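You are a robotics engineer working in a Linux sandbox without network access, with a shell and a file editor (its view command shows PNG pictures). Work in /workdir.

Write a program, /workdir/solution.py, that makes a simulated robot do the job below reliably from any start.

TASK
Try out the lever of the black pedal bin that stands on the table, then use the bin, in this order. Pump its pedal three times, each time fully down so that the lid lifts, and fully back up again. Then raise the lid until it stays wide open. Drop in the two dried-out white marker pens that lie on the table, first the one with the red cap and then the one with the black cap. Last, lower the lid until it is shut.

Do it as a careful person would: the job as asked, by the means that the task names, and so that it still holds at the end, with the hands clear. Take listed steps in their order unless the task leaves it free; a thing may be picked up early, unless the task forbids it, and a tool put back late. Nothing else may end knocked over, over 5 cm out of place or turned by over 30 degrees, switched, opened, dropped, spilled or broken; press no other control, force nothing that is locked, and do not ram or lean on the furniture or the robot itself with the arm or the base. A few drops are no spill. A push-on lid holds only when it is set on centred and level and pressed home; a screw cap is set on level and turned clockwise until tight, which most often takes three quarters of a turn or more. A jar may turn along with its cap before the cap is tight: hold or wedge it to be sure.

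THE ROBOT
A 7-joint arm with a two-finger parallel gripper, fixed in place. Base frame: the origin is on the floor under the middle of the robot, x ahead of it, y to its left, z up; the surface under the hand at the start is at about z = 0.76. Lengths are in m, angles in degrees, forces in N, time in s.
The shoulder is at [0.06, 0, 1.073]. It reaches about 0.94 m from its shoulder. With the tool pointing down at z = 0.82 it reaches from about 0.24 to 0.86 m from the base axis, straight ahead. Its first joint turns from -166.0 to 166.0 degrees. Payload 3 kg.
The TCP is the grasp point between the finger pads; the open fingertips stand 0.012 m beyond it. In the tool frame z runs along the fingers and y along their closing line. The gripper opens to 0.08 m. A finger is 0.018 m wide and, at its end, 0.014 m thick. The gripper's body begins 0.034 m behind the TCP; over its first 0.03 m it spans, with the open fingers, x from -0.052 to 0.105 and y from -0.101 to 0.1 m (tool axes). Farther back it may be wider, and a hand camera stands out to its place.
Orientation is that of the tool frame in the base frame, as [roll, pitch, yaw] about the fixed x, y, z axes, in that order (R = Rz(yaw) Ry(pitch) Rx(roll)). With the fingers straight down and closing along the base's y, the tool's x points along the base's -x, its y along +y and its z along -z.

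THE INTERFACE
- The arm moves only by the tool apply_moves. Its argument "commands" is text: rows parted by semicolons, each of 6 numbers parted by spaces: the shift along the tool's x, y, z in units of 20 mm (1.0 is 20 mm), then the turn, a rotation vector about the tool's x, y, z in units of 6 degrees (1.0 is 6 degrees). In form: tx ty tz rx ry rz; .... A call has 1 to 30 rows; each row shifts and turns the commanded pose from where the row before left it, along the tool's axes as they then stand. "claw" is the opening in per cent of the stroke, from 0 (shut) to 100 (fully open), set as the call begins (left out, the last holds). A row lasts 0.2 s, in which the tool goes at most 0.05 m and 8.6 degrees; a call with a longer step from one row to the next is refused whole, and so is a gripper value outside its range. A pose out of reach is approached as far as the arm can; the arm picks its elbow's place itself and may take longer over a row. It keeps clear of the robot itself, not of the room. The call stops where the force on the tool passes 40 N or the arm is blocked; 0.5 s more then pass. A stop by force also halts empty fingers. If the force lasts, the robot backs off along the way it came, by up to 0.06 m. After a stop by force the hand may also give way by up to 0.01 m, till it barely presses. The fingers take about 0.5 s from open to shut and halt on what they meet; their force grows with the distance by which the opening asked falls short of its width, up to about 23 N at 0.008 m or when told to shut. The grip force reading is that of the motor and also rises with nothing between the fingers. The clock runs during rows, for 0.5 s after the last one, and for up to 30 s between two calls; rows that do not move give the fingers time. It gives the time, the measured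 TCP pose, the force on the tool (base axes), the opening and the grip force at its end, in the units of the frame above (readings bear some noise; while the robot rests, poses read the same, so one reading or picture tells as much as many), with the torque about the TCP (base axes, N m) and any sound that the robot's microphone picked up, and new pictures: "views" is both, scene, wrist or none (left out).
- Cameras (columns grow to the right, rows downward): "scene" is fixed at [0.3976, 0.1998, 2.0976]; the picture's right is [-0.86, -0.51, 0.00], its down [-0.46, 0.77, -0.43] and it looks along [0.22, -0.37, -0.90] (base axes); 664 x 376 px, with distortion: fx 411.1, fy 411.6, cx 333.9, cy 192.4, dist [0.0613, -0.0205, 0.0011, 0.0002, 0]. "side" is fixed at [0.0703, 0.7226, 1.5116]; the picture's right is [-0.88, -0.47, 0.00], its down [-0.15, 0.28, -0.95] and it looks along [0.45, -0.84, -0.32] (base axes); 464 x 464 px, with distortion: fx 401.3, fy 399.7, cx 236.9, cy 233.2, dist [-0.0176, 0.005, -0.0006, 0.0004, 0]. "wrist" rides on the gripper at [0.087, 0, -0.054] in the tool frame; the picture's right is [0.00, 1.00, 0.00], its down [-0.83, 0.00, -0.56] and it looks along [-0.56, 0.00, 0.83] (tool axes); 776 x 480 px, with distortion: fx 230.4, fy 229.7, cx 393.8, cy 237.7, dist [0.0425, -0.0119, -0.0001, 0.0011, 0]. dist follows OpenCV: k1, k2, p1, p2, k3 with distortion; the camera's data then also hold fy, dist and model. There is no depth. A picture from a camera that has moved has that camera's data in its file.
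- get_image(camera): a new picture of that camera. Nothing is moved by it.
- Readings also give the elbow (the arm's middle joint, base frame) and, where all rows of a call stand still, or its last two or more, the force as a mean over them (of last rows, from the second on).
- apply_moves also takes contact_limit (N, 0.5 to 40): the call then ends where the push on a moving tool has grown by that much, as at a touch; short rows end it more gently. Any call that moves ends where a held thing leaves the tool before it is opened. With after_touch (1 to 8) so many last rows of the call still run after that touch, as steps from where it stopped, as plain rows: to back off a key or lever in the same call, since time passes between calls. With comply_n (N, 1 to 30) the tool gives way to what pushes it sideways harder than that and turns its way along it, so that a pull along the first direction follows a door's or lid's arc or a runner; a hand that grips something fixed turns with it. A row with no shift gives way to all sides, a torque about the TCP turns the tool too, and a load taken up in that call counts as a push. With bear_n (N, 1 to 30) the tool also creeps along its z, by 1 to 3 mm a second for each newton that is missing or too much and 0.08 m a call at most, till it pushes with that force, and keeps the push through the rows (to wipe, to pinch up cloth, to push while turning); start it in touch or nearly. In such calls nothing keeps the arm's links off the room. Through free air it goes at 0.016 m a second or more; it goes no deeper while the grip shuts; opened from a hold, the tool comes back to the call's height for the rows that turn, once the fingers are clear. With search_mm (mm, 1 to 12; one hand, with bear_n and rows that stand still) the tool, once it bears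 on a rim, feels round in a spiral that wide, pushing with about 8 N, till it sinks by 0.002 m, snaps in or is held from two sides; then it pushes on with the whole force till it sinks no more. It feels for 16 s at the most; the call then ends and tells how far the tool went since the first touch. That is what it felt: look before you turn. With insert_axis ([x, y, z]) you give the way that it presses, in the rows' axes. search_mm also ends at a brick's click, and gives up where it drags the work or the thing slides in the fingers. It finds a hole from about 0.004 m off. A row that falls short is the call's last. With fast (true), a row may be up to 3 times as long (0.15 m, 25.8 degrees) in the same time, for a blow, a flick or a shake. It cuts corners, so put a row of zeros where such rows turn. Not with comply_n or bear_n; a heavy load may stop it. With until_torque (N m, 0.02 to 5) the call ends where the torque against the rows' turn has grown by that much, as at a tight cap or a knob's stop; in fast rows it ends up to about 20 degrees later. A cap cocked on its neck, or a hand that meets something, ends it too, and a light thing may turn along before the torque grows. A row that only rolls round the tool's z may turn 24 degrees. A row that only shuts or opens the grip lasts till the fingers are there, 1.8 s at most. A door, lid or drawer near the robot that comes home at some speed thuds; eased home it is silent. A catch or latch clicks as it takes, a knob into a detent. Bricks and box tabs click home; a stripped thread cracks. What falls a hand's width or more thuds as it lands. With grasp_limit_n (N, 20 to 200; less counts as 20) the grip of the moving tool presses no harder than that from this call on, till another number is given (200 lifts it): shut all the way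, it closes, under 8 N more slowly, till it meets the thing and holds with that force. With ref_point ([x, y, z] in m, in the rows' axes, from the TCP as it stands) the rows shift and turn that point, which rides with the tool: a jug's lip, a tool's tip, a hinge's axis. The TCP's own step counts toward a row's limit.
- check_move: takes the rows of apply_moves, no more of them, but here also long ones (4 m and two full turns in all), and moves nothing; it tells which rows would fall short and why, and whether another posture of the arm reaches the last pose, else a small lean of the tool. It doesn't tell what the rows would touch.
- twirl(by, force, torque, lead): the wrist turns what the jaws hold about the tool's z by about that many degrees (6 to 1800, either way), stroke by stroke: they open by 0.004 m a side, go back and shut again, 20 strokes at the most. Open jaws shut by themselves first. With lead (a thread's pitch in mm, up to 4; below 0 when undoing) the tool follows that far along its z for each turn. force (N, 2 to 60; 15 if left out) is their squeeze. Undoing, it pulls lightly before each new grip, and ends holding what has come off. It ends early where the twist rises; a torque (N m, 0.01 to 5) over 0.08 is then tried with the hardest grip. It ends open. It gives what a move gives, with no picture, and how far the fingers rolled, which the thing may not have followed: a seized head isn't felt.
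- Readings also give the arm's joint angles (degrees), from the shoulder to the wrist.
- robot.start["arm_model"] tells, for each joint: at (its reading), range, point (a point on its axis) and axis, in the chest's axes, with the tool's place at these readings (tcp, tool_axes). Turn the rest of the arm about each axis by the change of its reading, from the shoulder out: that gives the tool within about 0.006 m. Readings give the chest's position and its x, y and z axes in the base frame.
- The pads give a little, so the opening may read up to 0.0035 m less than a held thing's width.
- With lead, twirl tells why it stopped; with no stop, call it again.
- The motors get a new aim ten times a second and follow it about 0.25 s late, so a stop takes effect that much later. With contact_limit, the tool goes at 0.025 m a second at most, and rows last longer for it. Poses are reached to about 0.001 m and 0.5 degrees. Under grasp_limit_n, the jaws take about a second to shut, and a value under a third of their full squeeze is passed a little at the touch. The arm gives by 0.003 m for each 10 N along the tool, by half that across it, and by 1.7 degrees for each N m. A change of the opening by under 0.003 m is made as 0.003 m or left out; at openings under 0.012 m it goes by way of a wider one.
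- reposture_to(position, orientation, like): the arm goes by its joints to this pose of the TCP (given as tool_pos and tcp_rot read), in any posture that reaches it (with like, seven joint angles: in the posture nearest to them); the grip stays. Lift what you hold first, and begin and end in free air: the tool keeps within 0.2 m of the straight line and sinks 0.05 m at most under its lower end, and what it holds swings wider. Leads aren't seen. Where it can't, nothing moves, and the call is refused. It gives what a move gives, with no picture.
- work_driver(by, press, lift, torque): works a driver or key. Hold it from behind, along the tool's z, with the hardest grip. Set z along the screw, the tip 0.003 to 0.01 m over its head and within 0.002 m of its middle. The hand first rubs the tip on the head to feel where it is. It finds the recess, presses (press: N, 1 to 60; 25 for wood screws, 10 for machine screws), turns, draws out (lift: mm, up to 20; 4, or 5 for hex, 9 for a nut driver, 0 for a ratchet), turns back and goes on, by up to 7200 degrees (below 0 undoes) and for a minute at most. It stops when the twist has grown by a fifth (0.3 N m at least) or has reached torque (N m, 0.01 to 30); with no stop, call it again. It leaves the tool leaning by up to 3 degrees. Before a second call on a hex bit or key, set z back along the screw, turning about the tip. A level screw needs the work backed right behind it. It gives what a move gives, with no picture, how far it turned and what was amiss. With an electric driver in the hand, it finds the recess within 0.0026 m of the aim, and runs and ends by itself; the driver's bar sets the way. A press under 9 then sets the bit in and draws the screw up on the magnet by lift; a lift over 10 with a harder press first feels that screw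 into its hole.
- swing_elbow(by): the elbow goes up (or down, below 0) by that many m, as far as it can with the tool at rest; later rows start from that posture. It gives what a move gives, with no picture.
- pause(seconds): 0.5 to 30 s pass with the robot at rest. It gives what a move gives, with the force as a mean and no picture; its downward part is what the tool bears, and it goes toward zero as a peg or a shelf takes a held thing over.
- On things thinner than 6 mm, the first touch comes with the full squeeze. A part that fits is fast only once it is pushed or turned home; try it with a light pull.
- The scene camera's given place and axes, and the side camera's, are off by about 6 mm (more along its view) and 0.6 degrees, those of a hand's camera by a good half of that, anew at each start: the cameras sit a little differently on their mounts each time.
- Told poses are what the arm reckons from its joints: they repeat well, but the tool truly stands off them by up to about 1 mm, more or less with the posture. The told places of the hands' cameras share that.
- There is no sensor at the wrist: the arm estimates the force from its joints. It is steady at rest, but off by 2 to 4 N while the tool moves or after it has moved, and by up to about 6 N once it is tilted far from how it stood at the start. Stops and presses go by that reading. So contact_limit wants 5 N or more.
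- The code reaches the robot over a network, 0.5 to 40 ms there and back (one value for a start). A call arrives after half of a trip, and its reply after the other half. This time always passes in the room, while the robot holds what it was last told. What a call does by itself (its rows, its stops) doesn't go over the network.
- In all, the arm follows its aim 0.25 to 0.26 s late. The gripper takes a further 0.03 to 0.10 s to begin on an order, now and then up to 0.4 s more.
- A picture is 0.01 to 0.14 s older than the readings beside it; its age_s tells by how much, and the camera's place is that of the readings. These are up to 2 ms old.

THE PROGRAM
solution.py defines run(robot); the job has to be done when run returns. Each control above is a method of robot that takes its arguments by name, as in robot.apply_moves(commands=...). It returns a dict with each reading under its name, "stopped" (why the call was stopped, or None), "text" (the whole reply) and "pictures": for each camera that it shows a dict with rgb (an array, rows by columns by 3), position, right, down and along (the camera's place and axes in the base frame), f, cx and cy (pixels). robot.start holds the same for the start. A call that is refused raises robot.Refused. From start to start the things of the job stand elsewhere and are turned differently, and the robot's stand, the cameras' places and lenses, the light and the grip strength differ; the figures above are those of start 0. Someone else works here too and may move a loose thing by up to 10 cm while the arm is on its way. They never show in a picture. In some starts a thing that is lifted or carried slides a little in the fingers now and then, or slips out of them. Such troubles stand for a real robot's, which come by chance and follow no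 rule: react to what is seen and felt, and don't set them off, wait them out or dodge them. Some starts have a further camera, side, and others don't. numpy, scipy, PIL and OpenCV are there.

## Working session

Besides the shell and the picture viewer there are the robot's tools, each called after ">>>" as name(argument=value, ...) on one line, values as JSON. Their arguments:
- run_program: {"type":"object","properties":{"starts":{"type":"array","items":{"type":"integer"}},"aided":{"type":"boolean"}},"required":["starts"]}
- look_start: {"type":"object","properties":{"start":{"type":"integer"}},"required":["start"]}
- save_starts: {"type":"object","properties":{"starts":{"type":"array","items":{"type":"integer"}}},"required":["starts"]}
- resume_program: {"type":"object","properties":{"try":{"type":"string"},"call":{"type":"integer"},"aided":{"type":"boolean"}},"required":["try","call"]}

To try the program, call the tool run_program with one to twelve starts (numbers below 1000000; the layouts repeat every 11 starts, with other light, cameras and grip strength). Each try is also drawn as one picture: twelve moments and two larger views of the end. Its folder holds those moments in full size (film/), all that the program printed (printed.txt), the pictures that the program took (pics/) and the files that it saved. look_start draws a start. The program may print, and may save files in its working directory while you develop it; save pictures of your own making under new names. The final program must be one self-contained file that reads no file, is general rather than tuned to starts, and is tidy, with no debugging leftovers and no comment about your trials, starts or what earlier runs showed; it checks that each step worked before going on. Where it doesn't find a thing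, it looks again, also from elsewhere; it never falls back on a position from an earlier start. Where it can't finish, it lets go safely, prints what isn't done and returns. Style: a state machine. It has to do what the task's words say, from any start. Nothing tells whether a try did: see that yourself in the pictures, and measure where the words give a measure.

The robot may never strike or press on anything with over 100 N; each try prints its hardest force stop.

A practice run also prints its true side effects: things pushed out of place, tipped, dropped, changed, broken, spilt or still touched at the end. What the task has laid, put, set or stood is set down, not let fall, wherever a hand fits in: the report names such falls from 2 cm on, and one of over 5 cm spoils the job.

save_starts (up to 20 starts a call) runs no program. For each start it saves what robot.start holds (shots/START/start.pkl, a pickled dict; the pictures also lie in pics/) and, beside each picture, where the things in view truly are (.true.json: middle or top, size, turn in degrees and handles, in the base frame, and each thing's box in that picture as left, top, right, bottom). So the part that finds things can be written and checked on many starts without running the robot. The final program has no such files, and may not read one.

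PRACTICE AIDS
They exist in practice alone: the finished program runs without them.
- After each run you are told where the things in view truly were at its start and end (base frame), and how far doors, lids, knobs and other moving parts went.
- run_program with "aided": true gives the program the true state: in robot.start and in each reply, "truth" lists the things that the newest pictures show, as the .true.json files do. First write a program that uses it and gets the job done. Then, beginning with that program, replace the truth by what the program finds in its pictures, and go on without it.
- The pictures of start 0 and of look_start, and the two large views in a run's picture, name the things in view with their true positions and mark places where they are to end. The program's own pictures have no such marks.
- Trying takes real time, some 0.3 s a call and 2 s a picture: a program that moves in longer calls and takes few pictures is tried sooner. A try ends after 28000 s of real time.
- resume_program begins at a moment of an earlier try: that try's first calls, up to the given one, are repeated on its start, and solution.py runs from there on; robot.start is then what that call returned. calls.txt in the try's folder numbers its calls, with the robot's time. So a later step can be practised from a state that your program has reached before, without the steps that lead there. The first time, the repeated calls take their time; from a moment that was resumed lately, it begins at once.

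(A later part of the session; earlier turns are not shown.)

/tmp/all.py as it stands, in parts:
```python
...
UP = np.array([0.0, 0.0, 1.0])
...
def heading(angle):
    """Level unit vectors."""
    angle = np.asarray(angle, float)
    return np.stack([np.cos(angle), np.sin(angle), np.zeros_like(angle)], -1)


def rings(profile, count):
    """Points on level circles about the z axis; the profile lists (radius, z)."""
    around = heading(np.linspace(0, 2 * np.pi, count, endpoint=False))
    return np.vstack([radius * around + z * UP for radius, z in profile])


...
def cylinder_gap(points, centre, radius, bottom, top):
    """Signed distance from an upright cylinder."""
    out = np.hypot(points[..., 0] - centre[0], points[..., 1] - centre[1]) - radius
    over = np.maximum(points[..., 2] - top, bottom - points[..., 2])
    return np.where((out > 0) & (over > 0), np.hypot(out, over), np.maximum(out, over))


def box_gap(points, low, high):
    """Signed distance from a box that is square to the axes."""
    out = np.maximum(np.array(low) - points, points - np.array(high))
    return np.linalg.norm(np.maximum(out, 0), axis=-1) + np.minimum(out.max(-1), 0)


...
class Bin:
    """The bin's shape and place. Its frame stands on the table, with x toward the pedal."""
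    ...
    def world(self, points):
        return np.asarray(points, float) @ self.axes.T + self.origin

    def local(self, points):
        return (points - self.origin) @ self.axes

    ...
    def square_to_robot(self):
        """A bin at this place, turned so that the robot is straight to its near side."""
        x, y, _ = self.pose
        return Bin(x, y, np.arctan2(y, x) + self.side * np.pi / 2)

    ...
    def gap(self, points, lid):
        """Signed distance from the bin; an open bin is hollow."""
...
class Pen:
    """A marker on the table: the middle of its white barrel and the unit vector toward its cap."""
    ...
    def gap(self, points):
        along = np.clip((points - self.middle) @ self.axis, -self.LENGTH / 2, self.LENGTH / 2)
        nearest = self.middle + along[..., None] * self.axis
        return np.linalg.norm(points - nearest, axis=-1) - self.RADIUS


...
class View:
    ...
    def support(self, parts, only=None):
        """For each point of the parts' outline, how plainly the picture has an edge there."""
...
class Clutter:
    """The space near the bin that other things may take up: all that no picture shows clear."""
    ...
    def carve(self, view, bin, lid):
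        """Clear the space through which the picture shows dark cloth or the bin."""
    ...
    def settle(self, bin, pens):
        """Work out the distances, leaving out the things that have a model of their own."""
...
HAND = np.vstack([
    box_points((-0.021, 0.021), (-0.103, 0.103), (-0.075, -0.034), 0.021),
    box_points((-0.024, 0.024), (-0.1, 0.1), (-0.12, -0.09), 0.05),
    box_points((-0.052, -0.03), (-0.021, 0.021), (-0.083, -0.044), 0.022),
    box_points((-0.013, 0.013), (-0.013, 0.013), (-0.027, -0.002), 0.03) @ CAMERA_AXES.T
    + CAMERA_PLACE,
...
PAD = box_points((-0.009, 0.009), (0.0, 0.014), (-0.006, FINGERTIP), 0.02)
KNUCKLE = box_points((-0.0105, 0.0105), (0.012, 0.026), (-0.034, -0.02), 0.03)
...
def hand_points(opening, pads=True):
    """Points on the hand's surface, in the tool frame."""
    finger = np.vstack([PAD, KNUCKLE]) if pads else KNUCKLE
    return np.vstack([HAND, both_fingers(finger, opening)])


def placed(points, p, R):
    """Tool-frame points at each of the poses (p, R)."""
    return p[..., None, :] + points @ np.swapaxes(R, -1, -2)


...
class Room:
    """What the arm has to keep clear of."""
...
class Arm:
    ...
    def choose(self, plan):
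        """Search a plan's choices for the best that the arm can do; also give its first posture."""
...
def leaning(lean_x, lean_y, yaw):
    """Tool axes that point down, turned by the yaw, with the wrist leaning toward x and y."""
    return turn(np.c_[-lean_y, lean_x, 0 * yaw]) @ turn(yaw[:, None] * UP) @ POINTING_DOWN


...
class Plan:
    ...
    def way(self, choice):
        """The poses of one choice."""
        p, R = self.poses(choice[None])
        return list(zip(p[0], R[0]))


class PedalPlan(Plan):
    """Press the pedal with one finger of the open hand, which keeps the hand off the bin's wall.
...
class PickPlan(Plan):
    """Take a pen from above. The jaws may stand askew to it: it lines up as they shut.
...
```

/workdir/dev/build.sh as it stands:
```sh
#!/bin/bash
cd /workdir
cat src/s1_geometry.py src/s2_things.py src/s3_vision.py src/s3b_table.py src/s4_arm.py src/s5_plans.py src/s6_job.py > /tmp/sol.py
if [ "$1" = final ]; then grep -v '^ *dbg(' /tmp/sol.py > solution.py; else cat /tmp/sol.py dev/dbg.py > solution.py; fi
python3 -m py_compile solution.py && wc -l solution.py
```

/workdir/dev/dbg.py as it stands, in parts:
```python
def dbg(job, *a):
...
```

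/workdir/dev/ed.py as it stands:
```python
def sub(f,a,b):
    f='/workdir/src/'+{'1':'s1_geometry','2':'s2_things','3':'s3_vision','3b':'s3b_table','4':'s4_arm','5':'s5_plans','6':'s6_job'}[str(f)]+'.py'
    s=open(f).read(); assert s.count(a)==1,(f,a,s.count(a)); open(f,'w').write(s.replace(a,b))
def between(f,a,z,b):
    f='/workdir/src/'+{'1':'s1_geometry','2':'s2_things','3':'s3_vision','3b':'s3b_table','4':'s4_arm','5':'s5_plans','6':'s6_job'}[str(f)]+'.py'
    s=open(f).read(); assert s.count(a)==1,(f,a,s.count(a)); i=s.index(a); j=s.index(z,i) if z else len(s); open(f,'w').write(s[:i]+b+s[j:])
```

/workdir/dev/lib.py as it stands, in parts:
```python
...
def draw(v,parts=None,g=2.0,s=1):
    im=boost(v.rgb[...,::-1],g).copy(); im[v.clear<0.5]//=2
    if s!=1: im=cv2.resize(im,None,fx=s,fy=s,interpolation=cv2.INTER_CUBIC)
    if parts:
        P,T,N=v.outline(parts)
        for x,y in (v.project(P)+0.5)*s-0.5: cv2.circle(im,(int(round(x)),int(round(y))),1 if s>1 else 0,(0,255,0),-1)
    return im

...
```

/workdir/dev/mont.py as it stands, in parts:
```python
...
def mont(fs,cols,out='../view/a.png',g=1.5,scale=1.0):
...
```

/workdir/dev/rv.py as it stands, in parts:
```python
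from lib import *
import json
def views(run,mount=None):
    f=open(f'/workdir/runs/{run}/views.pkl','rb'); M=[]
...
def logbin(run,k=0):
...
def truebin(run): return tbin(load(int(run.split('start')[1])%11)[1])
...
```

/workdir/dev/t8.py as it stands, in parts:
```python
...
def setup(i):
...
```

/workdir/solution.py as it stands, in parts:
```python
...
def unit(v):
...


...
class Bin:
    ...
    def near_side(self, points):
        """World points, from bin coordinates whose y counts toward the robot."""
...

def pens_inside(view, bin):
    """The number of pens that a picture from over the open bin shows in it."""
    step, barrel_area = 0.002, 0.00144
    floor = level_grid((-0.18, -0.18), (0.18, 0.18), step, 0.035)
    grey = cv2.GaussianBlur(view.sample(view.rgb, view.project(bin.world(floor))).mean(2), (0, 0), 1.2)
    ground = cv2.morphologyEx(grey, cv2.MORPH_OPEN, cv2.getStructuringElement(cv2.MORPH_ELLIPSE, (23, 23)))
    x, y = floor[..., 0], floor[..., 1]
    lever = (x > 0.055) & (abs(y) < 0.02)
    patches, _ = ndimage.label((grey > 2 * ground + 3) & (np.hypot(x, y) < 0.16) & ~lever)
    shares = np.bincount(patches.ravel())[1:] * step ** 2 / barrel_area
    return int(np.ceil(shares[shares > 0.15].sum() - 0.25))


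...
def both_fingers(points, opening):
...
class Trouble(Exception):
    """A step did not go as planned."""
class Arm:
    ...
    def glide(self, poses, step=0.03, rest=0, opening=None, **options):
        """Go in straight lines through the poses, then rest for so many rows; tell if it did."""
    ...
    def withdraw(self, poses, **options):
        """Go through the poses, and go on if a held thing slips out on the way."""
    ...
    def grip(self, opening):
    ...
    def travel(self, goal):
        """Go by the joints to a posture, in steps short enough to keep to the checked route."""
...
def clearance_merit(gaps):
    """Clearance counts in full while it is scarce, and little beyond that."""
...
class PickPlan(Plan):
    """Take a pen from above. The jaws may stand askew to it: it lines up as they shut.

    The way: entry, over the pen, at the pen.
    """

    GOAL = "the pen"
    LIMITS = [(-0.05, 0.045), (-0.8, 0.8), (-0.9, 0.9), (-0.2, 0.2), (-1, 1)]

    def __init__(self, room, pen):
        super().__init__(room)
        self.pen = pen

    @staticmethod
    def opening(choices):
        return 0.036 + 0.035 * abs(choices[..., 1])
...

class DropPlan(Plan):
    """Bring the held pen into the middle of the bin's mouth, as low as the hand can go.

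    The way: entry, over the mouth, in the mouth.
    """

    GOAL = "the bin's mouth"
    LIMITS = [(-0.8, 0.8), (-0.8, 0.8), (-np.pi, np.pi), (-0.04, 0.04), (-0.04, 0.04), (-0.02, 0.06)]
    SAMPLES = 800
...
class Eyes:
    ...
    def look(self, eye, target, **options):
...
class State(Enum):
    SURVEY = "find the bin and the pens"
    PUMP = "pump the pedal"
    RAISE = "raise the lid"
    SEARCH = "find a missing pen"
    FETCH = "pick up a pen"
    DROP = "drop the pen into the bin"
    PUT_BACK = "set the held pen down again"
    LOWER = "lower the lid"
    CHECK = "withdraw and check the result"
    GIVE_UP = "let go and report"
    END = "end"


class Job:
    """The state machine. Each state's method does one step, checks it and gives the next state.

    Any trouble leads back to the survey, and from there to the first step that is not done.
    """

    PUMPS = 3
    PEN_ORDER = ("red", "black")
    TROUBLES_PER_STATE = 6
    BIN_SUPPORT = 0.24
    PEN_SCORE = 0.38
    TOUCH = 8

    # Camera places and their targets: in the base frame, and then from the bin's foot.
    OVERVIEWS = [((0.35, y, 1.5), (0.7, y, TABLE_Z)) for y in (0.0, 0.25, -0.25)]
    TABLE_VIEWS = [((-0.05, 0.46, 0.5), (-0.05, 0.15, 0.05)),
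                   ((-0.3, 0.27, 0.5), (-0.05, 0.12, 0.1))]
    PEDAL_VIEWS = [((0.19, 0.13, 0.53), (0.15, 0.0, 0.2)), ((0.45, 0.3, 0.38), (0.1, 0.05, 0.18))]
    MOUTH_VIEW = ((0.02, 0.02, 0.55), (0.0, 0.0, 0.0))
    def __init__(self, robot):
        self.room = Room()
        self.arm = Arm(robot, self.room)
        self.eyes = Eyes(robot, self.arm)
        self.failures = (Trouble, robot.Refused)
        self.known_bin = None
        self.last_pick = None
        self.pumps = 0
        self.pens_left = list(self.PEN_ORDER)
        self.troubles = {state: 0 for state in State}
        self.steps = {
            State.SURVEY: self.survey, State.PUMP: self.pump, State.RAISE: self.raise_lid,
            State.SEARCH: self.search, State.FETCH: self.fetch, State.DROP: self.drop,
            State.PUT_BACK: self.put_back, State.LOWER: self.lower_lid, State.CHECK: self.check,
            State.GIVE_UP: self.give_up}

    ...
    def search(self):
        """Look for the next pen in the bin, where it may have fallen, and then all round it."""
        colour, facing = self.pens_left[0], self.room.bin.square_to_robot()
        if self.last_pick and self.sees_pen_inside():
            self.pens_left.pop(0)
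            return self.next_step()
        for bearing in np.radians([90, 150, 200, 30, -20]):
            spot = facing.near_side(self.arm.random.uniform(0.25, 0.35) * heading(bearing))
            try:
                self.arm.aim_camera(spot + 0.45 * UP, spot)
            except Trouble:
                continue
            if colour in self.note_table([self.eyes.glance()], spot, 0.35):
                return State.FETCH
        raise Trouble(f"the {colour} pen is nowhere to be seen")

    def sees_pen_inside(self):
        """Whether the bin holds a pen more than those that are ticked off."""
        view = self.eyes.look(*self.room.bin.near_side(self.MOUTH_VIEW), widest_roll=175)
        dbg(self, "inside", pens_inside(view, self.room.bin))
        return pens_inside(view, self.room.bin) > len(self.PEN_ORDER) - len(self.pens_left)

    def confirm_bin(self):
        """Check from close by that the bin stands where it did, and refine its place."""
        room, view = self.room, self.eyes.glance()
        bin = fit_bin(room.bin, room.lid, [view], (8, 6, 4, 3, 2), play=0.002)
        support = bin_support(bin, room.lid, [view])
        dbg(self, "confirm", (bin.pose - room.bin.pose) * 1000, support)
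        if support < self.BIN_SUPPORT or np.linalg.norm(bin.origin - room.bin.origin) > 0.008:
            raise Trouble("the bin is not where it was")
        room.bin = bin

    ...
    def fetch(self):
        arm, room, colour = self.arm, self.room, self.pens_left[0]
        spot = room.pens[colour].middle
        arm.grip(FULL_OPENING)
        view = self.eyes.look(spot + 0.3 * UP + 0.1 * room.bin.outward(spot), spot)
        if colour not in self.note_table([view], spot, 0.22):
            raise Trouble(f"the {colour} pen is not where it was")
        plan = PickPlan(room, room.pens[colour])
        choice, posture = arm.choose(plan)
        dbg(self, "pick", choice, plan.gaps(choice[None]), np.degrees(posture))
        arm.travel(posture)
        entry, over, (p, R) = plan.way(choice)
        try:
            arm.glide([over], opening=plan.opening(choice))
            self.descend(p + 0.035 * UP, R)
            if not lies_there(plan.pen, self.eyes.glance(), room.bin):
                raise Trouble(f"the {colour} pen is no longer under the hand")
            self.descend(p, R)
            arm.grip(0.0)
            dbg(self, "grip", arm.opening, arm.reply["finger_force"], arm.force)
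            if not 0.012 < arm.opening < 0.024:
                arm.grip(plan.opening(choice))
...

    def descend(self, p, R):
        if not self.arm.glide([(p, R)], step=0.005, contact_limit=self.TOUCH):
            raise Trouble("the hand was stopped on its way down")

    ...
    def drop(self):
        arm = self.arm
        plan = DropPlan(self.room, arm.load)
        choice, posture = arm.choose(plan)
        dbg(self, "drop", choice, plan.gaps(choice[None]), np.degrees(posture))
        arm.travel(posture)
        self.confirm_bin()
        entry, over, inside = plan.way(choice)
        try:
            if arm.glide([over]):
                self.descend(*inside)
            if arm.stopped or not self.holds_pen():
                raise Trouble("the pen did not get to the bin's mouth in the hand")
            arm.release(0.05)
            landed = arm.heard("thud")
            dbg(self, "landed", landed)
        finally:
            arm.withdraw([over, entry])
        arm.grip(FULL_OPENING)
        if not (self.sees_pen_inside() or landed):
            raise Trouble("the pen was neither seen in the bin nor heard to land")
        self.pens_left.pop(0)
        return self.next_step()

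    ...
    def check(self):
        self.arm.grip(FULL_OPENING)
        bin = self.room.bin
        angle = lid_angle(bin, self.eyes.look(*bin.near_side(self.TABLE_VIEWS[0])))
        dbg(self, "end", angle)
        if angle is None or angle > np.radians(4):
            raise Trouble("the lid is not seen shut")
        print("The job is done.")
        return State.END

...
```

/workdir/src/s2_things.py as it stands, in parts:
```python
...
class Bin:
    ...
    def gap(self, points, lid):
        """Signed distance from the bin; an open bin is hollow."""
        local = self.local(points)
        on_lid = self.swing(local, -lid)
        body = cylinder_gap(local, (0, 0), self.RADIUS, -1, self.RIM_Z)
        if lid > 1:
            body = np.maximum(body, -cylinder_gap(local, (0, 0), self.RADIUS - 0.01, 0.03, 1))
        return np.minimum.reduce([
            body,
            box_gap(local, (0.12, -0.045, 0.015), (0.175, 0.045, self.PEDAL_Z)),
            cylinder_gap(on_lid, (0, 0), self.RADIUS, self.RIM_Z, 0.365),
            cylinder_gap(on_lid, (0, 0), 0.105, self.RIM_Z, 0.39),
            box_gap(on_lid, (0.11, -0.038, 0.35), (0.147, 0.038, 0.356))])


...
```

View /workdir/view/a.png

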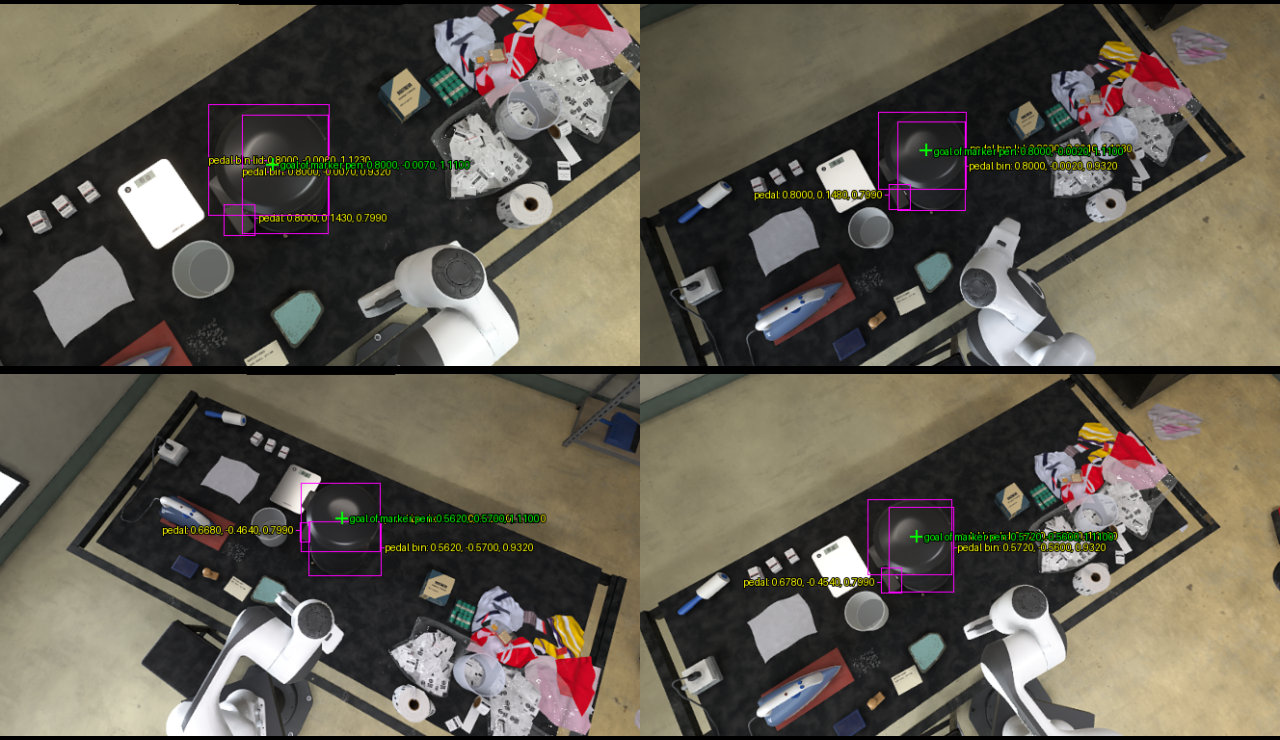

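```bash
cd /workdir/dev; cat > t21.py <<'EOF'
from rv import *
from scipy.optimize import minimize
import sys
ims=[]
for s in sys.argv[2:]:
    run=f'{sys.argv[1]}_start{s}'; B=truebin(run)
    L=[l for l in open(f'/workdir/runs/{run}/dbg.txt') if l.split()[1]=='pedal'][0]; c=np.array(L.split('[')[1].split(']')[0].split(),float)
    A=views(run); V=A[:5]
    for v in V: v.mount=A[5].mount
    def tub(x): return {'t':B.world(rings([(x[3],0),(x[2],0.118)],48)+[x[0],x[1],0])}
    W=[V[0],V[1],V[3],V[4]]
    def cost(x): return -sum(v.support(tub(x)).sum() for v in W)
    best=min(((cost(x),tuple(x)) for x in [[a,b,r,r-0.012] for a in np.arange(0.27,0.32,0.005) for b in np.arange(0.05,0.11,0.005) for r in (0.075,0.08,0.085)]))
    x=minimize(cost,best[1],method='Nelder-Mead',options=dict(initial_simplex=np.vstack([best[1],best[1]+0.003*np.eye(4)]),maxfev=200)).x
    room=Room(); room.bin=b=logbin(run); C=Clutter(b.square_to_robot()); [C.carve(v,b,0) for v in V]; C.settle(b,[]); room.clutter=C
    pl=PedalPlan(room); p,R=pl.way(c)[-1]; H=hand_points(0.08); H=H[placed(H,p,R)[:,2]>0.8]; P=placed(H,p,R)
    gt=cylinder_gap(P,B.world([x[0],x[1],0]),x[2],0,0.878); gb=cylinder_gap(P,B.origin,0.122,0,2); gc=C.gap(P); k=gc.argmin()
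    print(s,'tub',x,'true tub gap %.3f bin gap %.3f | model clutter %.3f'%(gt.min(),gb.min(),gc.min()),'at',B.local(P[k]),'tool',H[k],'bin-near tool pt',H[gb.argmin()])
    ims.append(draw(V[4],tub(x),1.5,2)[100:700,500:1400])
    hm=C.taken.sum(2)*0.005; ims.append(cv2.resize(cv2.applyColorMap(np.uint8(hm.T[::-1]/0.16*255),cv2.COLORMAP_JET),(900,600),interpolation=cv2.INTER_NEAREST))
mont(ims,4,'/workdir/view/a.png',scale=0.4)
EOF
python3 t21.py 011 20 23 24 26
```

```text
20 tub [0.297 0.071 0.074 0.065] true tub gap 0.005 bin gap 0.002 | model clutter -0.002 at [0.24  0.129 0.076] tool [ 0.091  0.013 -0.084] bin-near tool pt [-0.052  0.    -0.044]
23 tub [0.291 0.07  0.075 0.066] true tub gap 0.001 bin gap 0.002 | model clutter -0.003 at [0.252 0.136 0.052] tool [ 0.113  0.013 -0.069] bin-near tool pt [-0.052  0.    -0.044]
24 tub [0.296 0.069 0.074 0.064] true tub gap 0.002 bin gap 0.005 | model clutter 0.002 at [0.234 0.024 0.103] tool [ 0.024  0.1   -0.09 ] bin-near tool pt [-0.052  0.    -0.044]
26 tub [0.283 0.071 0.074 0.064] true tub gap -0.002 bin gap -0.001 | model clutter -0.007 at [0.251 0.135 0.058] tool [ 0.113  0.013 -0.069] bin-near tool pt [-0.052  0.    -0.044]
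```

View /workdir/view/a.png

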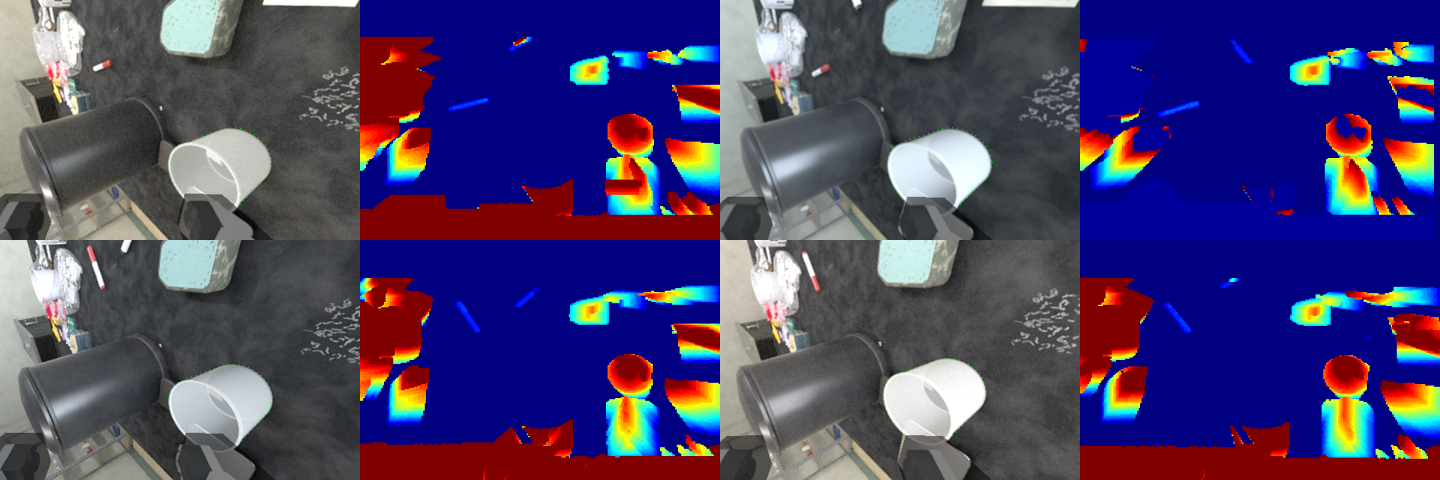

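```bash
cd /workdir/dev; cat opt2.py | head -60; cat > t22.py <<'EOF'
from rv import *
from scipy.optimize import differential_evolution
B=Bin(0,0,0)
for tub in ([0.283,0.071],[0.297,0.071]):
  def gaps(c,detail=False):
    c=c.T if c.ndim>1 else c[None]
    lx,ly,yaw,x,y,op=c.T
    R=leaning(lx,ly,yaw); F=np.vstack([PAD,KNUCKLE])[None]+op[:,None,None]*[0,0.5,0]
    f=F@R.transpose(0,2,1); n=len(PAD); tip=f[np.arange(len(R)),f[:,:n,2].argmin(1)]
    p=np.c_[x,y,0*x+0.014]-tip
    O=np.concatenate([np.tile(HAND,(len(p),1,1)),F*[1,-1,1],F[:,n:]],1); P=p[:,None]+O@R.transpose(0,2,1)
    r=0.064+0.01*np.clip(P[...,2]/0.118,0,1)
    gt=cylinder_gap(P,tub,0.074,-1,0.118); gb=cylinder_gap(P,(0,0),0.122,-1,0.39); gz=P[...,2]+0.005
    gs=box_gap(P,(0.21,-0.25,-1),(0.39,-0.015,0.025))
    if detail: return [round(g.min(),4) for g in (gt,gb,gz,gs)]
    return -np.minimum.reduce([gt,gb,gz,gs]).min(1)
  for ly in ((-1.2,-0.5),(-0.5,0.1),(0.1,0.6),(0.6,1.2)):
   for yaw in ((-np.pi,-np.pi/2),(-np.pi/2,0),(0,np.pi/2),(np.pi/2,np.pi)):
    r=differential_evolution(gaps,[(-0.2,1.2),ly,yaw,(0.14,0.168),(-0.04,0.04),(0,0.08)],vectorized=True,updating='deferred',maxiter=80,popsize=25,seed=0,polish=False)
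    if r.fun<0.002: print(tub,'%.4f'%-r.fun,r.x,gaps(r.x,True))
EOF
python3 t22.py
```

```text
from kin import *; from geo import *; from base import truthbin
H=np.array([-0.125,0,0.349])
def lidpose(th,phi,cs,back=0,pitch=0):
    L=turn([0,-np.radians(th),0]); f=np.radians(phi); pt=np.radians(pitch)
    z=-np.array([np.cos(f)*np.cos(pt),np.sin(f)*np.cos(pt),np.sin(pt)]); x=cs*np.array([np.sin(f),-np.cos(f),0])
    return H+L@(np.array([0.27,0.024,0.002])-back*z),L@frame(z,x)
if __name__=='__main__':
  rng=np.random.default_rng(0)
  for i in (1,7,8):
    s,t=load(i); s['truth']=t; c,B=truthbin(s); K=Chain(s)
    for cs in (-1,1):
      for phi in (40,50,60,70):
        N=60; q=rng.uniform(K.low,K.high,(N,7)); q[:,0]=np.arctan2(c[1],c[0])+rng.normal(0,0.5,N); q[:,2]=rng.normal(0,0.6,N); q[:,1]=rng.uniform(-0.5,0.8,N); q[:,3]=1.6
        Q=[];E=[];G=[]
        for th in np.linspace(0,94,13):
            p,R=lidpose(th,phi,cs); q,e=K.solve(B@p+c,B@R,q,80 if th==0 else 20); Q.append(q);E.append(e)
            P=p+HAND@R.T; Lm=turn([0,-np.radians(th),0]); Pl=(P-H)@Lm
            gh=min(cyl(P,(0,0),0.126,0.35).min(),np.maximum(cyl(Pl,(0.125,0),0.126,0.035),-Pl[:,2]).min())
            S,r=K.spheres(q); S=(S-c)@B; G.append(np.minimum(gh,(cyl(S,(0,0),0.126,0.385)-r).min(1)))
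        Q=np.array(Q);E=np.array(E).max(0);G=np.array(G).min(0)
        m=np.degrees(np.minimum(Q-K.low,K.high-Q).min((0,2))); step=np.degrees(np.abs(np.diff(Q,axis=0)).max((0,2)))
        sc=np.where(E<0.002,np.minimum(m,20)-step,-99); j=sc.argmax()
        print(i,cs,phi,'ok',(E<0.002).sum(),'margin %.0f step %.0f gap %.3f'%(m[j],step[j],G[j]),np.degrees(Q[0,j]).round(),np.degrees(Q[-1,j]).round())
[0.283, 0.071] 0.0011 [ 0.499 -0.5   -3.14   0.168 -0.04   0.   ] [np.float64(0.0052), np.float64(0.0013), np.float64(0.0011), np.float64(0.0022)]
[0.283, 0.071] 0.0158 [ 0.327 -0.724 -0.004  0.168 -0.04   0.08 ] [np.float64(0.0158), np.float64(0.0158), np.float64(0.0158), np.float64(0.0168)]
[0.283, 0.071] 0.0157 [ 0.332 -0.724  0.     0.168 -0.04   0.08 ] [np.float64(0.0157), np.float64(0.0159), np.float64(0.0157), np.float64(0.0165)]
[0.283, 0.071] 0.0080 [ 0.684 -0.504  2.445  0.167 -0.04   0.08 ] [np.float64(0.033), np.float64(0.0081), np.float64(0.0234), np.float64(0.008)]
[0.283, 0.071] 0.0134 [ 0.43   0.099 -2.822  0.161 -0.04   0.08 ] [np.float64(0.0137), np.float64(0.0134), np.float64(0.0153), np.float64(0.0134)]
[0.283, 0.071] 0.0118 [ 0.308 -0.499 -0.     0.167 -0.04   0.   ] [np.float64(0.0118), np.float64(0.0118), np.float64(0.012), np.float64(0.0137)]
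[0.283, 0.071] 0.0128 [ 0.345 -0.47   0.052  0.167 -0.04   0.001] [np.float64(0.013), np.float64(0.0128), np.float64(0.013), np.float64(0.0128)]
[0.283, 0.071] 0.0092 [ 0.905 -0.177  2.659  0.146 -0.04   0.079] [np.float64(0.0094), np.float64(0.0092), np.float64(0.0264), np.float64(0.0092)]
[0.283, 0.071] 0.0158 [ 0.404  0.115 -2.87   0.159 -0.04   0.08 ] [np.float64(0.0158), np.float64(0.0158), np.float64(0.0192), np.float64(0.0159)]
[0.283, 0.071] 0.0044 [ 0.003  0.114 -0.038  0.168 -0.039  0.025] [np.float64(0.0044), np.float64(0.0044), np.float64(0.0146), np.float64(0.0231)]
[0.283, 0.071] 0.0009 [0.488 0.234 0.456 0.143 0.04  0.08 ] [np.float64(0.0009), np.float64(0.0009), np.float64(0.0195), np.float64(0.0369)]
[0.283, 0.071] 0.0013 [ 0.161  0.602 -2.606  0.167 -0.04   0.08 ] [np.float64(0.0013), np.float64(0.0013), np.float64(0.0313), np.float64(0.0273)]
[0.297, 0.071] 0.0011 [ 0.499 -0.501 -3.141  0.168 -0.04   0.   ] [np.float64(0.0153), np.float64(0.0013), np.float64(0.0011), np.float64(0.0022)]
[0.297, 0.071] 0.0179 [ 0.324 -0.698 -0.052  0.168 -0.04   0.08 ] [np.float64(0.018), np.float64(0.0179), np.float64(0.0179), np.float64(0.0195)]
[0.297, 0.071] 0.0162 [ 0.382 -0.607  0.     0.166 -0.04   0.058] [np.float64(0.0163), np.float64(0.0163), np.float64(0.0162), np.float64(0.0163)]
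[0.297, 0.071] 0.0084 [ 0.43  -0.707  2.068  0.168 -0.04   0.017] [np.float64(0.0224), np.float64(0.0084), np.float64(0.0201), np.float64(0.0084)]
[0.297, 0.071] 0.0161 [ 0.44   0.091 -2.939  0.166 -0.04   0.079] [np.float64(0.0162), np.float64(0.0161), np.float64(0.0191), np.float64(0.0161)]
[0.297, 0.071] 0.0152 [ 0.372 -0.5   -0.     0.168 -0.04   0.045] [np.float64(0.0152), np.float64(0.0152), np.float64(0.021), np.float64(0.0159)]
[0.297, 0.071] 0.0152 [ 0.379 -0.5    0.006  0.168 -0.04   0.043] [np.float64(0.0153), np.float64(0.0152), np.float64(0.0203), np.float64(0.0153)]
[0.297, 0.071] 0.0097 [ 0.93  -0.15   2.635  0.146 -0.037  0.08 ] [np.float64(0.0099), np.float64(0.0097), np.float64(0.0235), np.float64(0.0097)]
[0.297, 0.071] 0.0177 [ 0.471  0.126 -2.881  0.157 -0.04   0.08 ] [np.float64(0.0189), np.float64(0.0177), np.float64(0.0191), np.float64(0.0177)]
[0.297, 0.071] 0.0070 [ 0.014  0.102 -0.138  0.168 -0.04   0.001] [np.float64(0.0074), np.float64(0.007), np.float64(0.0175), np.float64(0.0222)]
[0.297, 0.071] 0.0057 [0.427 0.213 0.49  0.156 0.04  0.08 ] [np.float64(0.0057), np.float64(0.0059), np.float64(0.0202), np.float64(0.0352)]
[0.297, 0.071] 0.0062 [ 0.248  0.601 -2.631  0.168 -0.04   0.079] [np.float64(0.0062), np.float64(0.0063), np.float64(0.0314), np.float64(0.024)]
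[0.297, 0.071] -0.0010 [ 0.001  0.6   -0.266  0.168 -0.039  0.   ] [np.float64(-0.0009), np.float64(-0.001), np.float64(-0.001), np.float64(0.0201)]
[0.297, 0.071] 0.0006 [0.379 0.601 0.498 0.14  0.04  0.044] [np.float64(0.0006), np.float64(0.0006), np.float64(0.0006), np.float64(0.0476)]
[0.297, 0.071] -0.0012 [0.469 0.937 2.753 0.154 0.04  0.08 ] [np.float64(-0.0012), np.float64(-0.0012), np.float64(-0.0012), np.float64(0.0776)]
```

```bash
cd /workdir; awk '$1>30 && $1<92' runs/011_start26/moves.txt | cut -c1-150; echo;  awk '$1>30 && $1<62' runs/011_start25/moves.txt | cut -c1-150
```

```text
34.5 p [ 0.6753 -0.2634  1.0548] miss [ 0.3  1.1 -0.1] f [ 2.8 -0.3  0.2] tq [-0.16, 0.11, -0.19] w 0.0801 q [ -8  34  -8  75 -28  89  63]  
36.0 p [ 0.6114 -0.3437  1.0182] miss [0.1 0.4 0.3] f [ 1.1 -1.  -0.3] tq [-0.15, 0.16, -0.13] w 0.0801 q [-24  19  -5 103 -20  57  89]  
37.1 p [ 0.6051 -0.4078  0.958 ] miss [ 0.6 -0.1  0.1] f [-0.8  1.6  0.2] tq [-0.31, -0.2, -0.02] w 0.0801 q [-27  28  -7  99 -20  50  85]  
37.8 p [ 0.6046 -0.4077  0.9577] miss [-0.5  0.1 -0.3] f [-1.3  0.4 -0.2] tq [-0.17, -0.21, -0.04] w 0.0801 q [-27  28  -7  99 -20  50  85]  
44.4 p [ 0.6046 -0.4079  0.8286] miss [ 0.7 -0.3  0.7] f [1.1 2.  1.5] tq [-0.21, -0.02, -0.03] w 0.0801 q [-28  40  -7 100 -22  38  90]  
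47.5 p [ 0.6044 -0.4083  0.7887] miss [ 0.5 -0.7  5.8] f [-1.6  6.   9.4] tq [-0.59, -0.2, -0.09] w 0.0790 q [-27  44  -9  99 -23  33  92]  : click
48.5 p [ 0.6045 -0.4084  0.7886] miss [ 0.6 -0.8  7.7] f [-2.1  6.5 11.3] tq [-0.58, -0.21, -0.07] w 0.0787 q [-27  44  -9  99 -23  33  92]  
51.0 p [ 0.6045 -0.4081  0.8121] miss [ 0.6 -0.5  4.2] f [-2.2  4.8  8.7] tq [-0.04, -0.55, 0.19] w 0.0795 q [-27  42  -8 100 -22  35  91]  
57.6 p [ 0.6036 -0.4081  0.8186] miss [-0.3 -0.5  1.7] f [1.6 2.5 0.8] tq [-0.27, -0.1, -0.05] w 0.0801 q [-27  41  -8 100 -22  36  90]  
59.3 p [ 0.6037 -0.4078  0.8268] miss [-0.2 -0.2 -1.1] f [-0.2  2.  -0.3] tq [-0.16, -0.11, -0.11] w 0.0801 q [-27  40  -8 100 -22  38  90]  
62.3 p [ 0.6052 -0.4082  0.789 ] miss [ 1.3 -0.6  6.1] f [-3.6  4.8 13.9] tq [-0.34, -0.45, 0.07] w 0.0790 q [-28  44  -7  99 -24  33  92]  : click
64.7 p [ 0.6053 -0.4078  0.8123] miss [ 1.4 -0.2  4.4] f [-1.5  2.9  8.3] tq [-0.21, -0.39, 0.04] w 0.0792 q [-28  42  -7  99 -23  36  91]  
71.2 p [ 0.6051 -0.408   0.8186] miss [ 1.2 -0.4  1.7] f [0.7 2.4 3.5] tq [-0.31, -0.29, 0.01] w 0.0801 q [-28  41  -7 100 -22  37  91]  : thud
73.0 p [ 0.6041 -0.4077  0.8264] miss [ 0.2 -0.1 -1.5] f [-0.4  1.8 -0.5] tq [-0.32, -0.16, -0.01] w 0.0801 q [-28  40  -7 100 -22  38  90]  
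76.0 p [ 0.6038 -0.4079  0.7886] miss [-0.1 -0.3  5.7] f [-1.3  1.3  9.9] tq [-0.23, -0.3, -0.15] w 0.0795 q [-27  44  -8  99 -23  33  92]  : click
76.9 p [ 0.604  -0.408   0.7884] miss [ 0.1 -0.4  7.5] f [-2.4  2.1 13.8] tq [-0.28, -0.33, -0.11] w 0.0790 q [-27  44  -8  99 -23  33  92]  
79.5 p [ 0.6043 -0.4073  0.8132] miss [0.4 0.3 5.3] f [-1.4  0.9  9.3] tq [-0.12, -0.51, -0.09] w 0.0795 q [-27  41  -8 100 -22  35  90]  
86.0 p [ 0.604  -0.4072  0.8187] miss [0.1 0.4 1.8] f [0.6 1.3 2.2] tq [-0.2, -0.07, -0.16] w 0.0801 q [-27  41  -8 100 -22  36  90]  : thud
87.8 p [ 0.6041 -0.4078  0.8273] miss [ 0.2 -0.2 -0.6] f [ 1.2 -0.8  1.7] tq [-0.03, 0.03, -0.18] w 0.0801 q [-27  40  -8 100 -22  37  89]  
89.0 p [ 0.6038 -0.4077  0.8874] miss [-0.1 -0.1 -0.5] f [1.4 0.3 0.2] tq [-0.12, 0.04, -0.08] w 0.0801 q [-26  34  -8 101 -21  42  88]  
90.3 p [ 0.6029 -0.4073  0.9585] miss [-1.   0.3  0.6] f [1.3 2.3 1.7] tq [-0.28, 0.08, -0.09] w 0.0801 q [-28  27  -6 100 -20  49  85]  
91.4 p [ 0.6105 -0.344   1.017 ] miss [-0.2 -0.1 -0.9] f [ 1.3  0.6 -0.7] tq [-0.25, 0.05, -0.14] w 0.0801 q [-23  19  -5 103 -20  56  89]  

34.2 p [ 0.6208 -0.3331  1.0203] miss [0.2 0.3 0.4] f [ 0.7  0.8 -1.3] tq [-0.23, 0.16, 0.08] w 0.0800 q [-14  25 -12  93 -21  70 107]  
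35.3 p [ 0.6134 -0.398   0.9598] miss [-0.1 -0.9 -0.1] f [ 0.2  0.9 -0.5] tq [-0.15, 0.03, 0.14] w 0.0800 q [-20  33 -12  90 -21  64 104]  
36.0 p [ 0.6133 -0.3976  0.9595] miss [-0.1  0.4 -0.3] f [-0.1  1.  -0.6] tq [-0.18, 0.04, 0.18] w 0.0800 q [-20  33 -12  90 -22  63 104]  
42.0 p [ 0.6128 -0.3985  0.8297] miss [-0.3 -0.9 -0.2] f [-0.9  0.5 -0.2] tq [0.0, -0.17, 0.18] w 0.0800 q [-20  44 -12  92 -21  51 108]  
45.2 p [ 0.6126 -0.398   0.7899] miss [-0.5 -0.4  5. ] f [-4.4  0.  11. ] tq [-0.25, -0.25, 0.17] w 0.0795 q [-20  48 -13  91 -21  47 110]  : click
46.1 p [ 0.6127 -0.3979  0.7897] miss [-0.4 -0.3  6.8] f [-6.2 -0.1 14.3] tq [-0.32, -0.33, 0.12] w 0.0793 q [-20  48 -13  91 -21  47 111]  
48.7 p [ 0.6136 -0.3965  0.8145] miss [0.5 1.1 4.6] f [-3.   3.6  7.9] tq [-0.13, -0.34, -0.02] w 0.0793 q [-21  46 -11  92 -22  50 110]  
55.2 p [ 0.6138 -0.3961  0.8201] miss [0.7 1.5 1.2] f [-0.1  0.7 -1.3] tq [-0.23, 0.04, -0.16] w 0.0800 q [-21  45 -12  91 -22  51 109]  
57.0 p [ 0.6136 -0.3974  0.8292] miss [ 0.5  0.2 -0.7] f [ 0.7  1.2 -3. ] tq [-0.18, 0.11, -0.03] w 0.0800 q [-21  44 -12  91 -22  52 109]  
60.2 p [ 0.6124 -0.3988  0.7899] miss [-0.7 -1.2  5. ] f [-2.8  4.1 12.7] tq [-0.26, -0.26, 0.14] w 0.0793 q [-21  48 -12  91 -22  47 110]  : click
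61.1 p [ 0.6125 -0.3989  0.7898] miss [-0.6 -1.3  6.9] f [-3.6  5.  15. ] tq [-0.27, -0.34, 0.15] w 0.0790 q [-21  48 -12  91 -22  47 111]  
```

```bash
cd /workdir/dev; cat > t23.py <<'EOF'
from t8 import *
import sys
i=int(sys.argv[1]); room,arm=setup(i); room.lid=Bin.WIDE_OPEN; B=room.bin
if len(sys.argv)>2: PickPlan.LIMITS=[(-0.055,0.055),(-0.8,0.8),(-1.0,1.0),(-0.2,0.2),(-1,1)]
for bearing in (60,100,150,190):
    row=[]
    for r,ang in ((0.132,0),(0.145,0),(0.155,0),(0.165,0),(0.148,27),(0.148,-27),(0.16,30),(0.19,90)):
        b=np.radians(bearing); m=B.world(r*heading(b))+0.009*UP; a=heading(b+np.pi/2+np.radians(ang))@B.axes.T
        pen=Pen('red',m-0.0205*a,a); room.pens={'red':pen}; pl=PickPlan(room,pen)
        try: c,q=arm.choose(pl); row.append('%6.3f'%pl.gaps(c[None])[0])
        except Trouble: row.append('   -  ')
    print(i,bearing,*row,flush=True)
EOF
export OMP_NUM_THREADS=1; echo "cols: r=.132 .145 .155 .165 | end-at-wall +27 -27 | .16/30 | radial .19"; (python3 t23.py 0; python3 t23.py 0 w) > /tmp/a.txt & (python3 t23.py 6; python3 t23.py 6 w) > /tmp/b.txt; wait; cat /tmp/a.txt /tmp/b.txt
```

```text
cols: r=.132 .145 .155 .165 | end-at-wall +27 -27 | .16/30 | radial .19
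0 60 -0.004 -0.004 -0.004 -0.002 -0.003 -0.004 -0.003  0.016
0 100 -0.005 -0.004 -0.004 -0.003 -0.004 -0.004  0.015  0.016
0 150 -0.005 -0.005 -0.004 -0.004 -0.004 -0.003  0.016  0.016
0 190 -0.005 -0.005    -   -0.003 -0.004    -   -0.003    -  
0 60 -0.005 -0.003 -0.004 -0.003 -0.003 -0.004 -0.003  0.016
0 100 -0.004 -0.003 -0.004 -0.003 -0.003 -0.004  0.016  0.016
0 150 -0.004 -0.004 -0.004 -0.004 -0.004 -0.003  0.015  0.016
0 190 -0.004 -0.004    -   -0.003 -0.004 -0.004 -0.003    -  
6 60 -0.004 -0.004 -0.004 -0.003 -0.003 -0.004 -0.002  0.016
6 100 -0.004 -0.004 -0.004 -0.003 -0.003 -0.003  0.013  0.016
6 150 -0.005 -0.004 -0.004 -0.002 -0.004 -0.002  0.016  0.016
6 190 -0.005 -0.004    -   -0.004    -   -0.004  0.012    -  
6 60 -0.004 -0.003 -0.004 -0.002 -0.003 -0.004 -0.002  0.016
6 100 -0.004 -0.004 -0.004 -0.002 -0.003 -0.003  0.016  0.017
6 150 -0.005 -0.004 -0.004 -0.003 -0.004 -0.003  0.014  0.016
6 190 -0.005 -0.004 -0.004 -0.005 -0.004 -0.004 -0.004    -  
```

```bash
cd /workdir/dev; python3 - <<'EOF'
from ed import *
sub(2,'self.RADIUS - 0.01, 0.03, 1))','self.RADIUS - 0.01, 0.23, 1))')
sub(2,'"""Signed distance from the bin; an open bin is hollow."""','"""Signed distance from the bin; the top of an open bin is hollow."""')
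EOF
export OMP_NUM_THREADS=1; echo "cols: r=.132 .145 .155 .165 | end-at-wall +27 -27 | .16/30 | radial .19"; (python3 t23.py 0; python3 t23.py 0 w) > /tmp/a.txt & (python3 t23.py 6; python3 t23.py 6 w) > /tmp/b.txt; wait; cat /tmp/a.txt /tmp/b.txt
```

```text
cols: r=.132 .145 .155 .165 | end-at-wall +27 -27 | .16/30 | radial .19
0 60 -0.019 -0.009  0.003  0.008  0.004  0.003  0.014  0.016
0 100 -0.014 -0.003  0.002  0.008  0.012  0.006  0.016  0.016
0 150 -0.013 -0.000  0.005  0.009  0.008 -0.011  0.016  0.016
0 190 -0.018 -0.013 -0.004 -0.006 -0.003    -   -0.009    -  
0 60 -0.010 -0.009  0.004  0.008  0.006  0.003  0.009  0.016
0 100 -0.010 -0.003  0.002  0.007  0.009  0.014  0.016  0.016
0 150 -0.018 -0.003  0.002  0.008  0.008 -0.014  0.016  0.016
0 190 -0.015 -0.011 -0.007 -0.005 -0.001    -    0.003    -  
6 60 -0.014 -0.003  0.005  0.004  0.005  0.003  0.011  0.016
6 100 -0.014 -0.003  0.002  0.009  0.008  0.009  0.016  0.016
6 150 -0.017 -0.008  0.002  0.008  0.013 -0.010  0.016  0.016
6 190 -0.018 -0.006  0.001  0.003  0.003    -    0.010    -  
6 60 -0.011 -0.004  0.004  0.004  0.008  0.002  0.013  0.016
6 100 -0.012 -0.002  0.002  0.009  0.013  0.016  0.016  0.017
6 150 -0.018 -0.002  0.002  0.008  0.000 -0.012  0.015  0.016
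6 190 -0.017 -0.009 -0.006  0.008  0.002    -    0.010    -  
```

```bash
cd /workdir/dev; cat > e3.py <<'EOF'
from ed import *
sub(5,'''class DropPlan(Plan):''','''class NudgePlan(Plan):
    """Push one end of a pen that lies along the bin to the wall, so that its other end swings out.

    The way of the shut fingers: entry, over the pen, beside it, pushed.
    """

    GOAL = "the pen's end"
    LIMITS = [(-0.9, 0.9), (-0.9, 0.9), (-np.pi, np.pi), (-1, 1), (0.005, 0.015)]
    END = 0.06

    def __init__(self, room, pen):
        super().__init__(room)
        self.pen = pen

    def ends(self, choices):
        return self.pen.middle + self.END * np.sign(choices[:, 3:4]) * self.pen.axis

    def poses(self, choices):
        R, end = leaning(*choices[:, :3].T), self.ends(choices)
        outward, tips = self.bin.outward(end), both_fingers(PAD, 0.0) @ R.transpose(0, 2, 1)
        aside = Pen.RADIUS - np.sum(tips * outward[:, None], 2).min(1, keepdims=True)
        rise = 0.003 - Pen.RADIUS - tips[..., 2].min(1, keepdims=True)
        push = self.bin.gap(end, 0.0)[:, None] - choices[:, 4:]
        steps = [0.06 * outward + 0.17 * UP, 0.012 * outward + 0.09 * UP, 0.012 * outward,
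                 -push * outward]
        touch = end + aside * outward + rise * UP
        return touch[:, None] + np.stack(steps, 1), np.repeat(R[:, None], len(steps), 1)

    def gaps(self, choices):
        hand = placed(hand_points(0.0, pads=False), *self.poses(choices))
        return self.room.gap(hand, self.pen.colour).min((1, 2))

    def merits(self, choices):
        toward_robot = -unit(self.pen.middle * [1, 1, 0])
        free_end_near = (self.pen.middle - self.ends(choices)) @ toward_robot
        return clearance_merit(self.gaps(choices)) - 0.6 * choices[:, 4] + 0.1 * free_end_near


class DropPlan(Plan):''')
sub(5,'LIMITS = [(-0.05, 0.045), (-0.8, 0.8), (-0.9, 0.9), (-0.2, 0.2), (-1, 1)]','LIMITS = [(-0.053, 0.053), (-0.8, 0.8), (-0.9, 0.9), (-0.2, 0.2), (-1, 1)]')
sub(6,'''    DROP = "drop the pen''','''    NUDGE = "turn a pen off the bin's wall"
    DROP = "drop the pen''')
sub(6,'''            State.SEARCH: self.search, State.FETCH: self.fetch, State.DROP: self.drop,
            State.PUT_BACK: self.put_back, State.LOWER: self.lower_lid, State.CHECK: self.check,
            State.GIVE_UP: self.give_up}''','''            State.SEARCH: self.search, State.FETCH: self.fetch, State.NUDGE: self.nudge,
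            State.DROP: self.drop, State.PUT_BACK: self.put_back, State.LOWER: self.lower_lid,
            State.CHECK: self.check, State.GIVE_UP: self.give_up}''')
sub(6,'''        self.pumps = 0
''','''        self.pumps, self.nudges, self.white_inside = 0, 0, 0.0
''')
sub(6,'''    TROUBLES_PER_STATE = 6
''','''    TROUBLES_PER_STATE = 6
    MOST_NUDGES = 3
''')
sub(6,'''        dbg(self, "pick", choice, plan.gaps(choice[None]), np.degrees(posture))
''','''        dbg(self, "pick", choice, plan.gaps(choice[None]), np.degrees(posture))
        at_wall = room.bin.gap(plan.pen.middle, 0.0) < 0.04
        if at_wall and plan.gaps(choice[None])[0] < 0.002 and self.nudges < self.MOST_NUDGES:
            return State.NUDGE
''')
sub(6,'''    def descend(self, p, R):''','''    def nudge(self):
        """Turn the next pen so that it can be taken; the fetch then looks at how it lies."""
        arm = self.arm
        self.nudges += 1
        plan = NudgePlan(self.room, self.room.pens[self.pens_left[0]])
        choice, posture = arm.choose(plan)
        dbg(self, "nudge", choice, plan.gaps(choice[None]), np.degrees(posture))
        arm.grip(0.0)
        arm.travel(posture)
        entry, over, beside, pushed = plan.way(choice)
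        try:
            arm.glide([over])
            self.descend(*beside)
            arm.glide([pushed], step=0.004, contact_limit=self.TOUCH)
            arm.glide([beside], step=0.01)
        finally:
            arm.withdraw([over, entry], step=0.02)
        return State.FETCH

    def descend(self, p, R):''')
between(6,'    def sees_pen_inside(self):','    def confirm_bin','''    def sees_new_pen_inside(self):
        """Whether there is more white in the bin than at the last look into it."""
        bin, before = self.room.bin, self.white_inside
        view = self.eyes.look(*bin.near_side(self.MOUTH_VIEW), widest_roll=175)
        self.white_inside = white_in_bin(view, bin)
        dbg(self, "inside", self.white_inside)
        return self.white_inside > before + 0.25

''')
sub(6,'if self.last_pick and self.sees_pen_inside():','if self.last_pick and self.sees_new_pen_inside():')
sub(6,'if not (self.sees_pen_inside() or landed):','if not (self.sees_new_pen_inside() or landed):')
sub('3b','''def pens_inside(view, bin):
    """The number of pens that a picture from over the open bin shows in it."""''','''def white_in_bin(view, bin):
    """How much white a picture from over the open bin shows in it, counted in pen barrels."""''')
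sub('3b','return int(np.ceil(shares[shares > 0.15].sum() - 0.25))','return shares[shares > 0.15].sum()')
sub(6,'''        if angle is None or angle > np.radians(4):
            raise Trouble("the lid is not seen shut")''','''        if angle is None or angle > np.radians(8):
            raise Trouble("the lid is not seen shut")''')
EOF
python3 e3.py; ./build.sh
cat > harness_wall.py <<'EOF'


_next = Job.next_step


def next_step(self):
    state = _next(self)
    if state is State.FETCH and self.pens_left[0] not in self.__dict__.setdefault("shoved", []):
        colour = self.pens_left[0]
        self.shoved.append(colour)
        arm, room = self.arm, self.room
        pen = room.pens[colour]
        if room.bin.gap(pen.middle, 0.0) < 0.11:
            NudgePlan.END = 0.0
            plan = NudgePlan(room, pen)
            choice, posture = arm.choose(plan)
            dbg(self, "shove", choice, plan.gaps(choice[None]))
            arm.grip(0.0)
            arm.travel(posture)
            entry, over, beside, pushed = plan.way(choice)
            arm.glide([over, beside])
            arm.glide([pushed], step=0.004, contact_limit=8)
            arm.withdraw([beside, over, entry])
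            NudgePlan.END = 0.06
            return State.SURVEY
    return state


Job.next_step = next_step
Job.PUMPS = 0
EOF
cat harness_wall.py >> ../solution.py
```

```text
1625 solution.py
```

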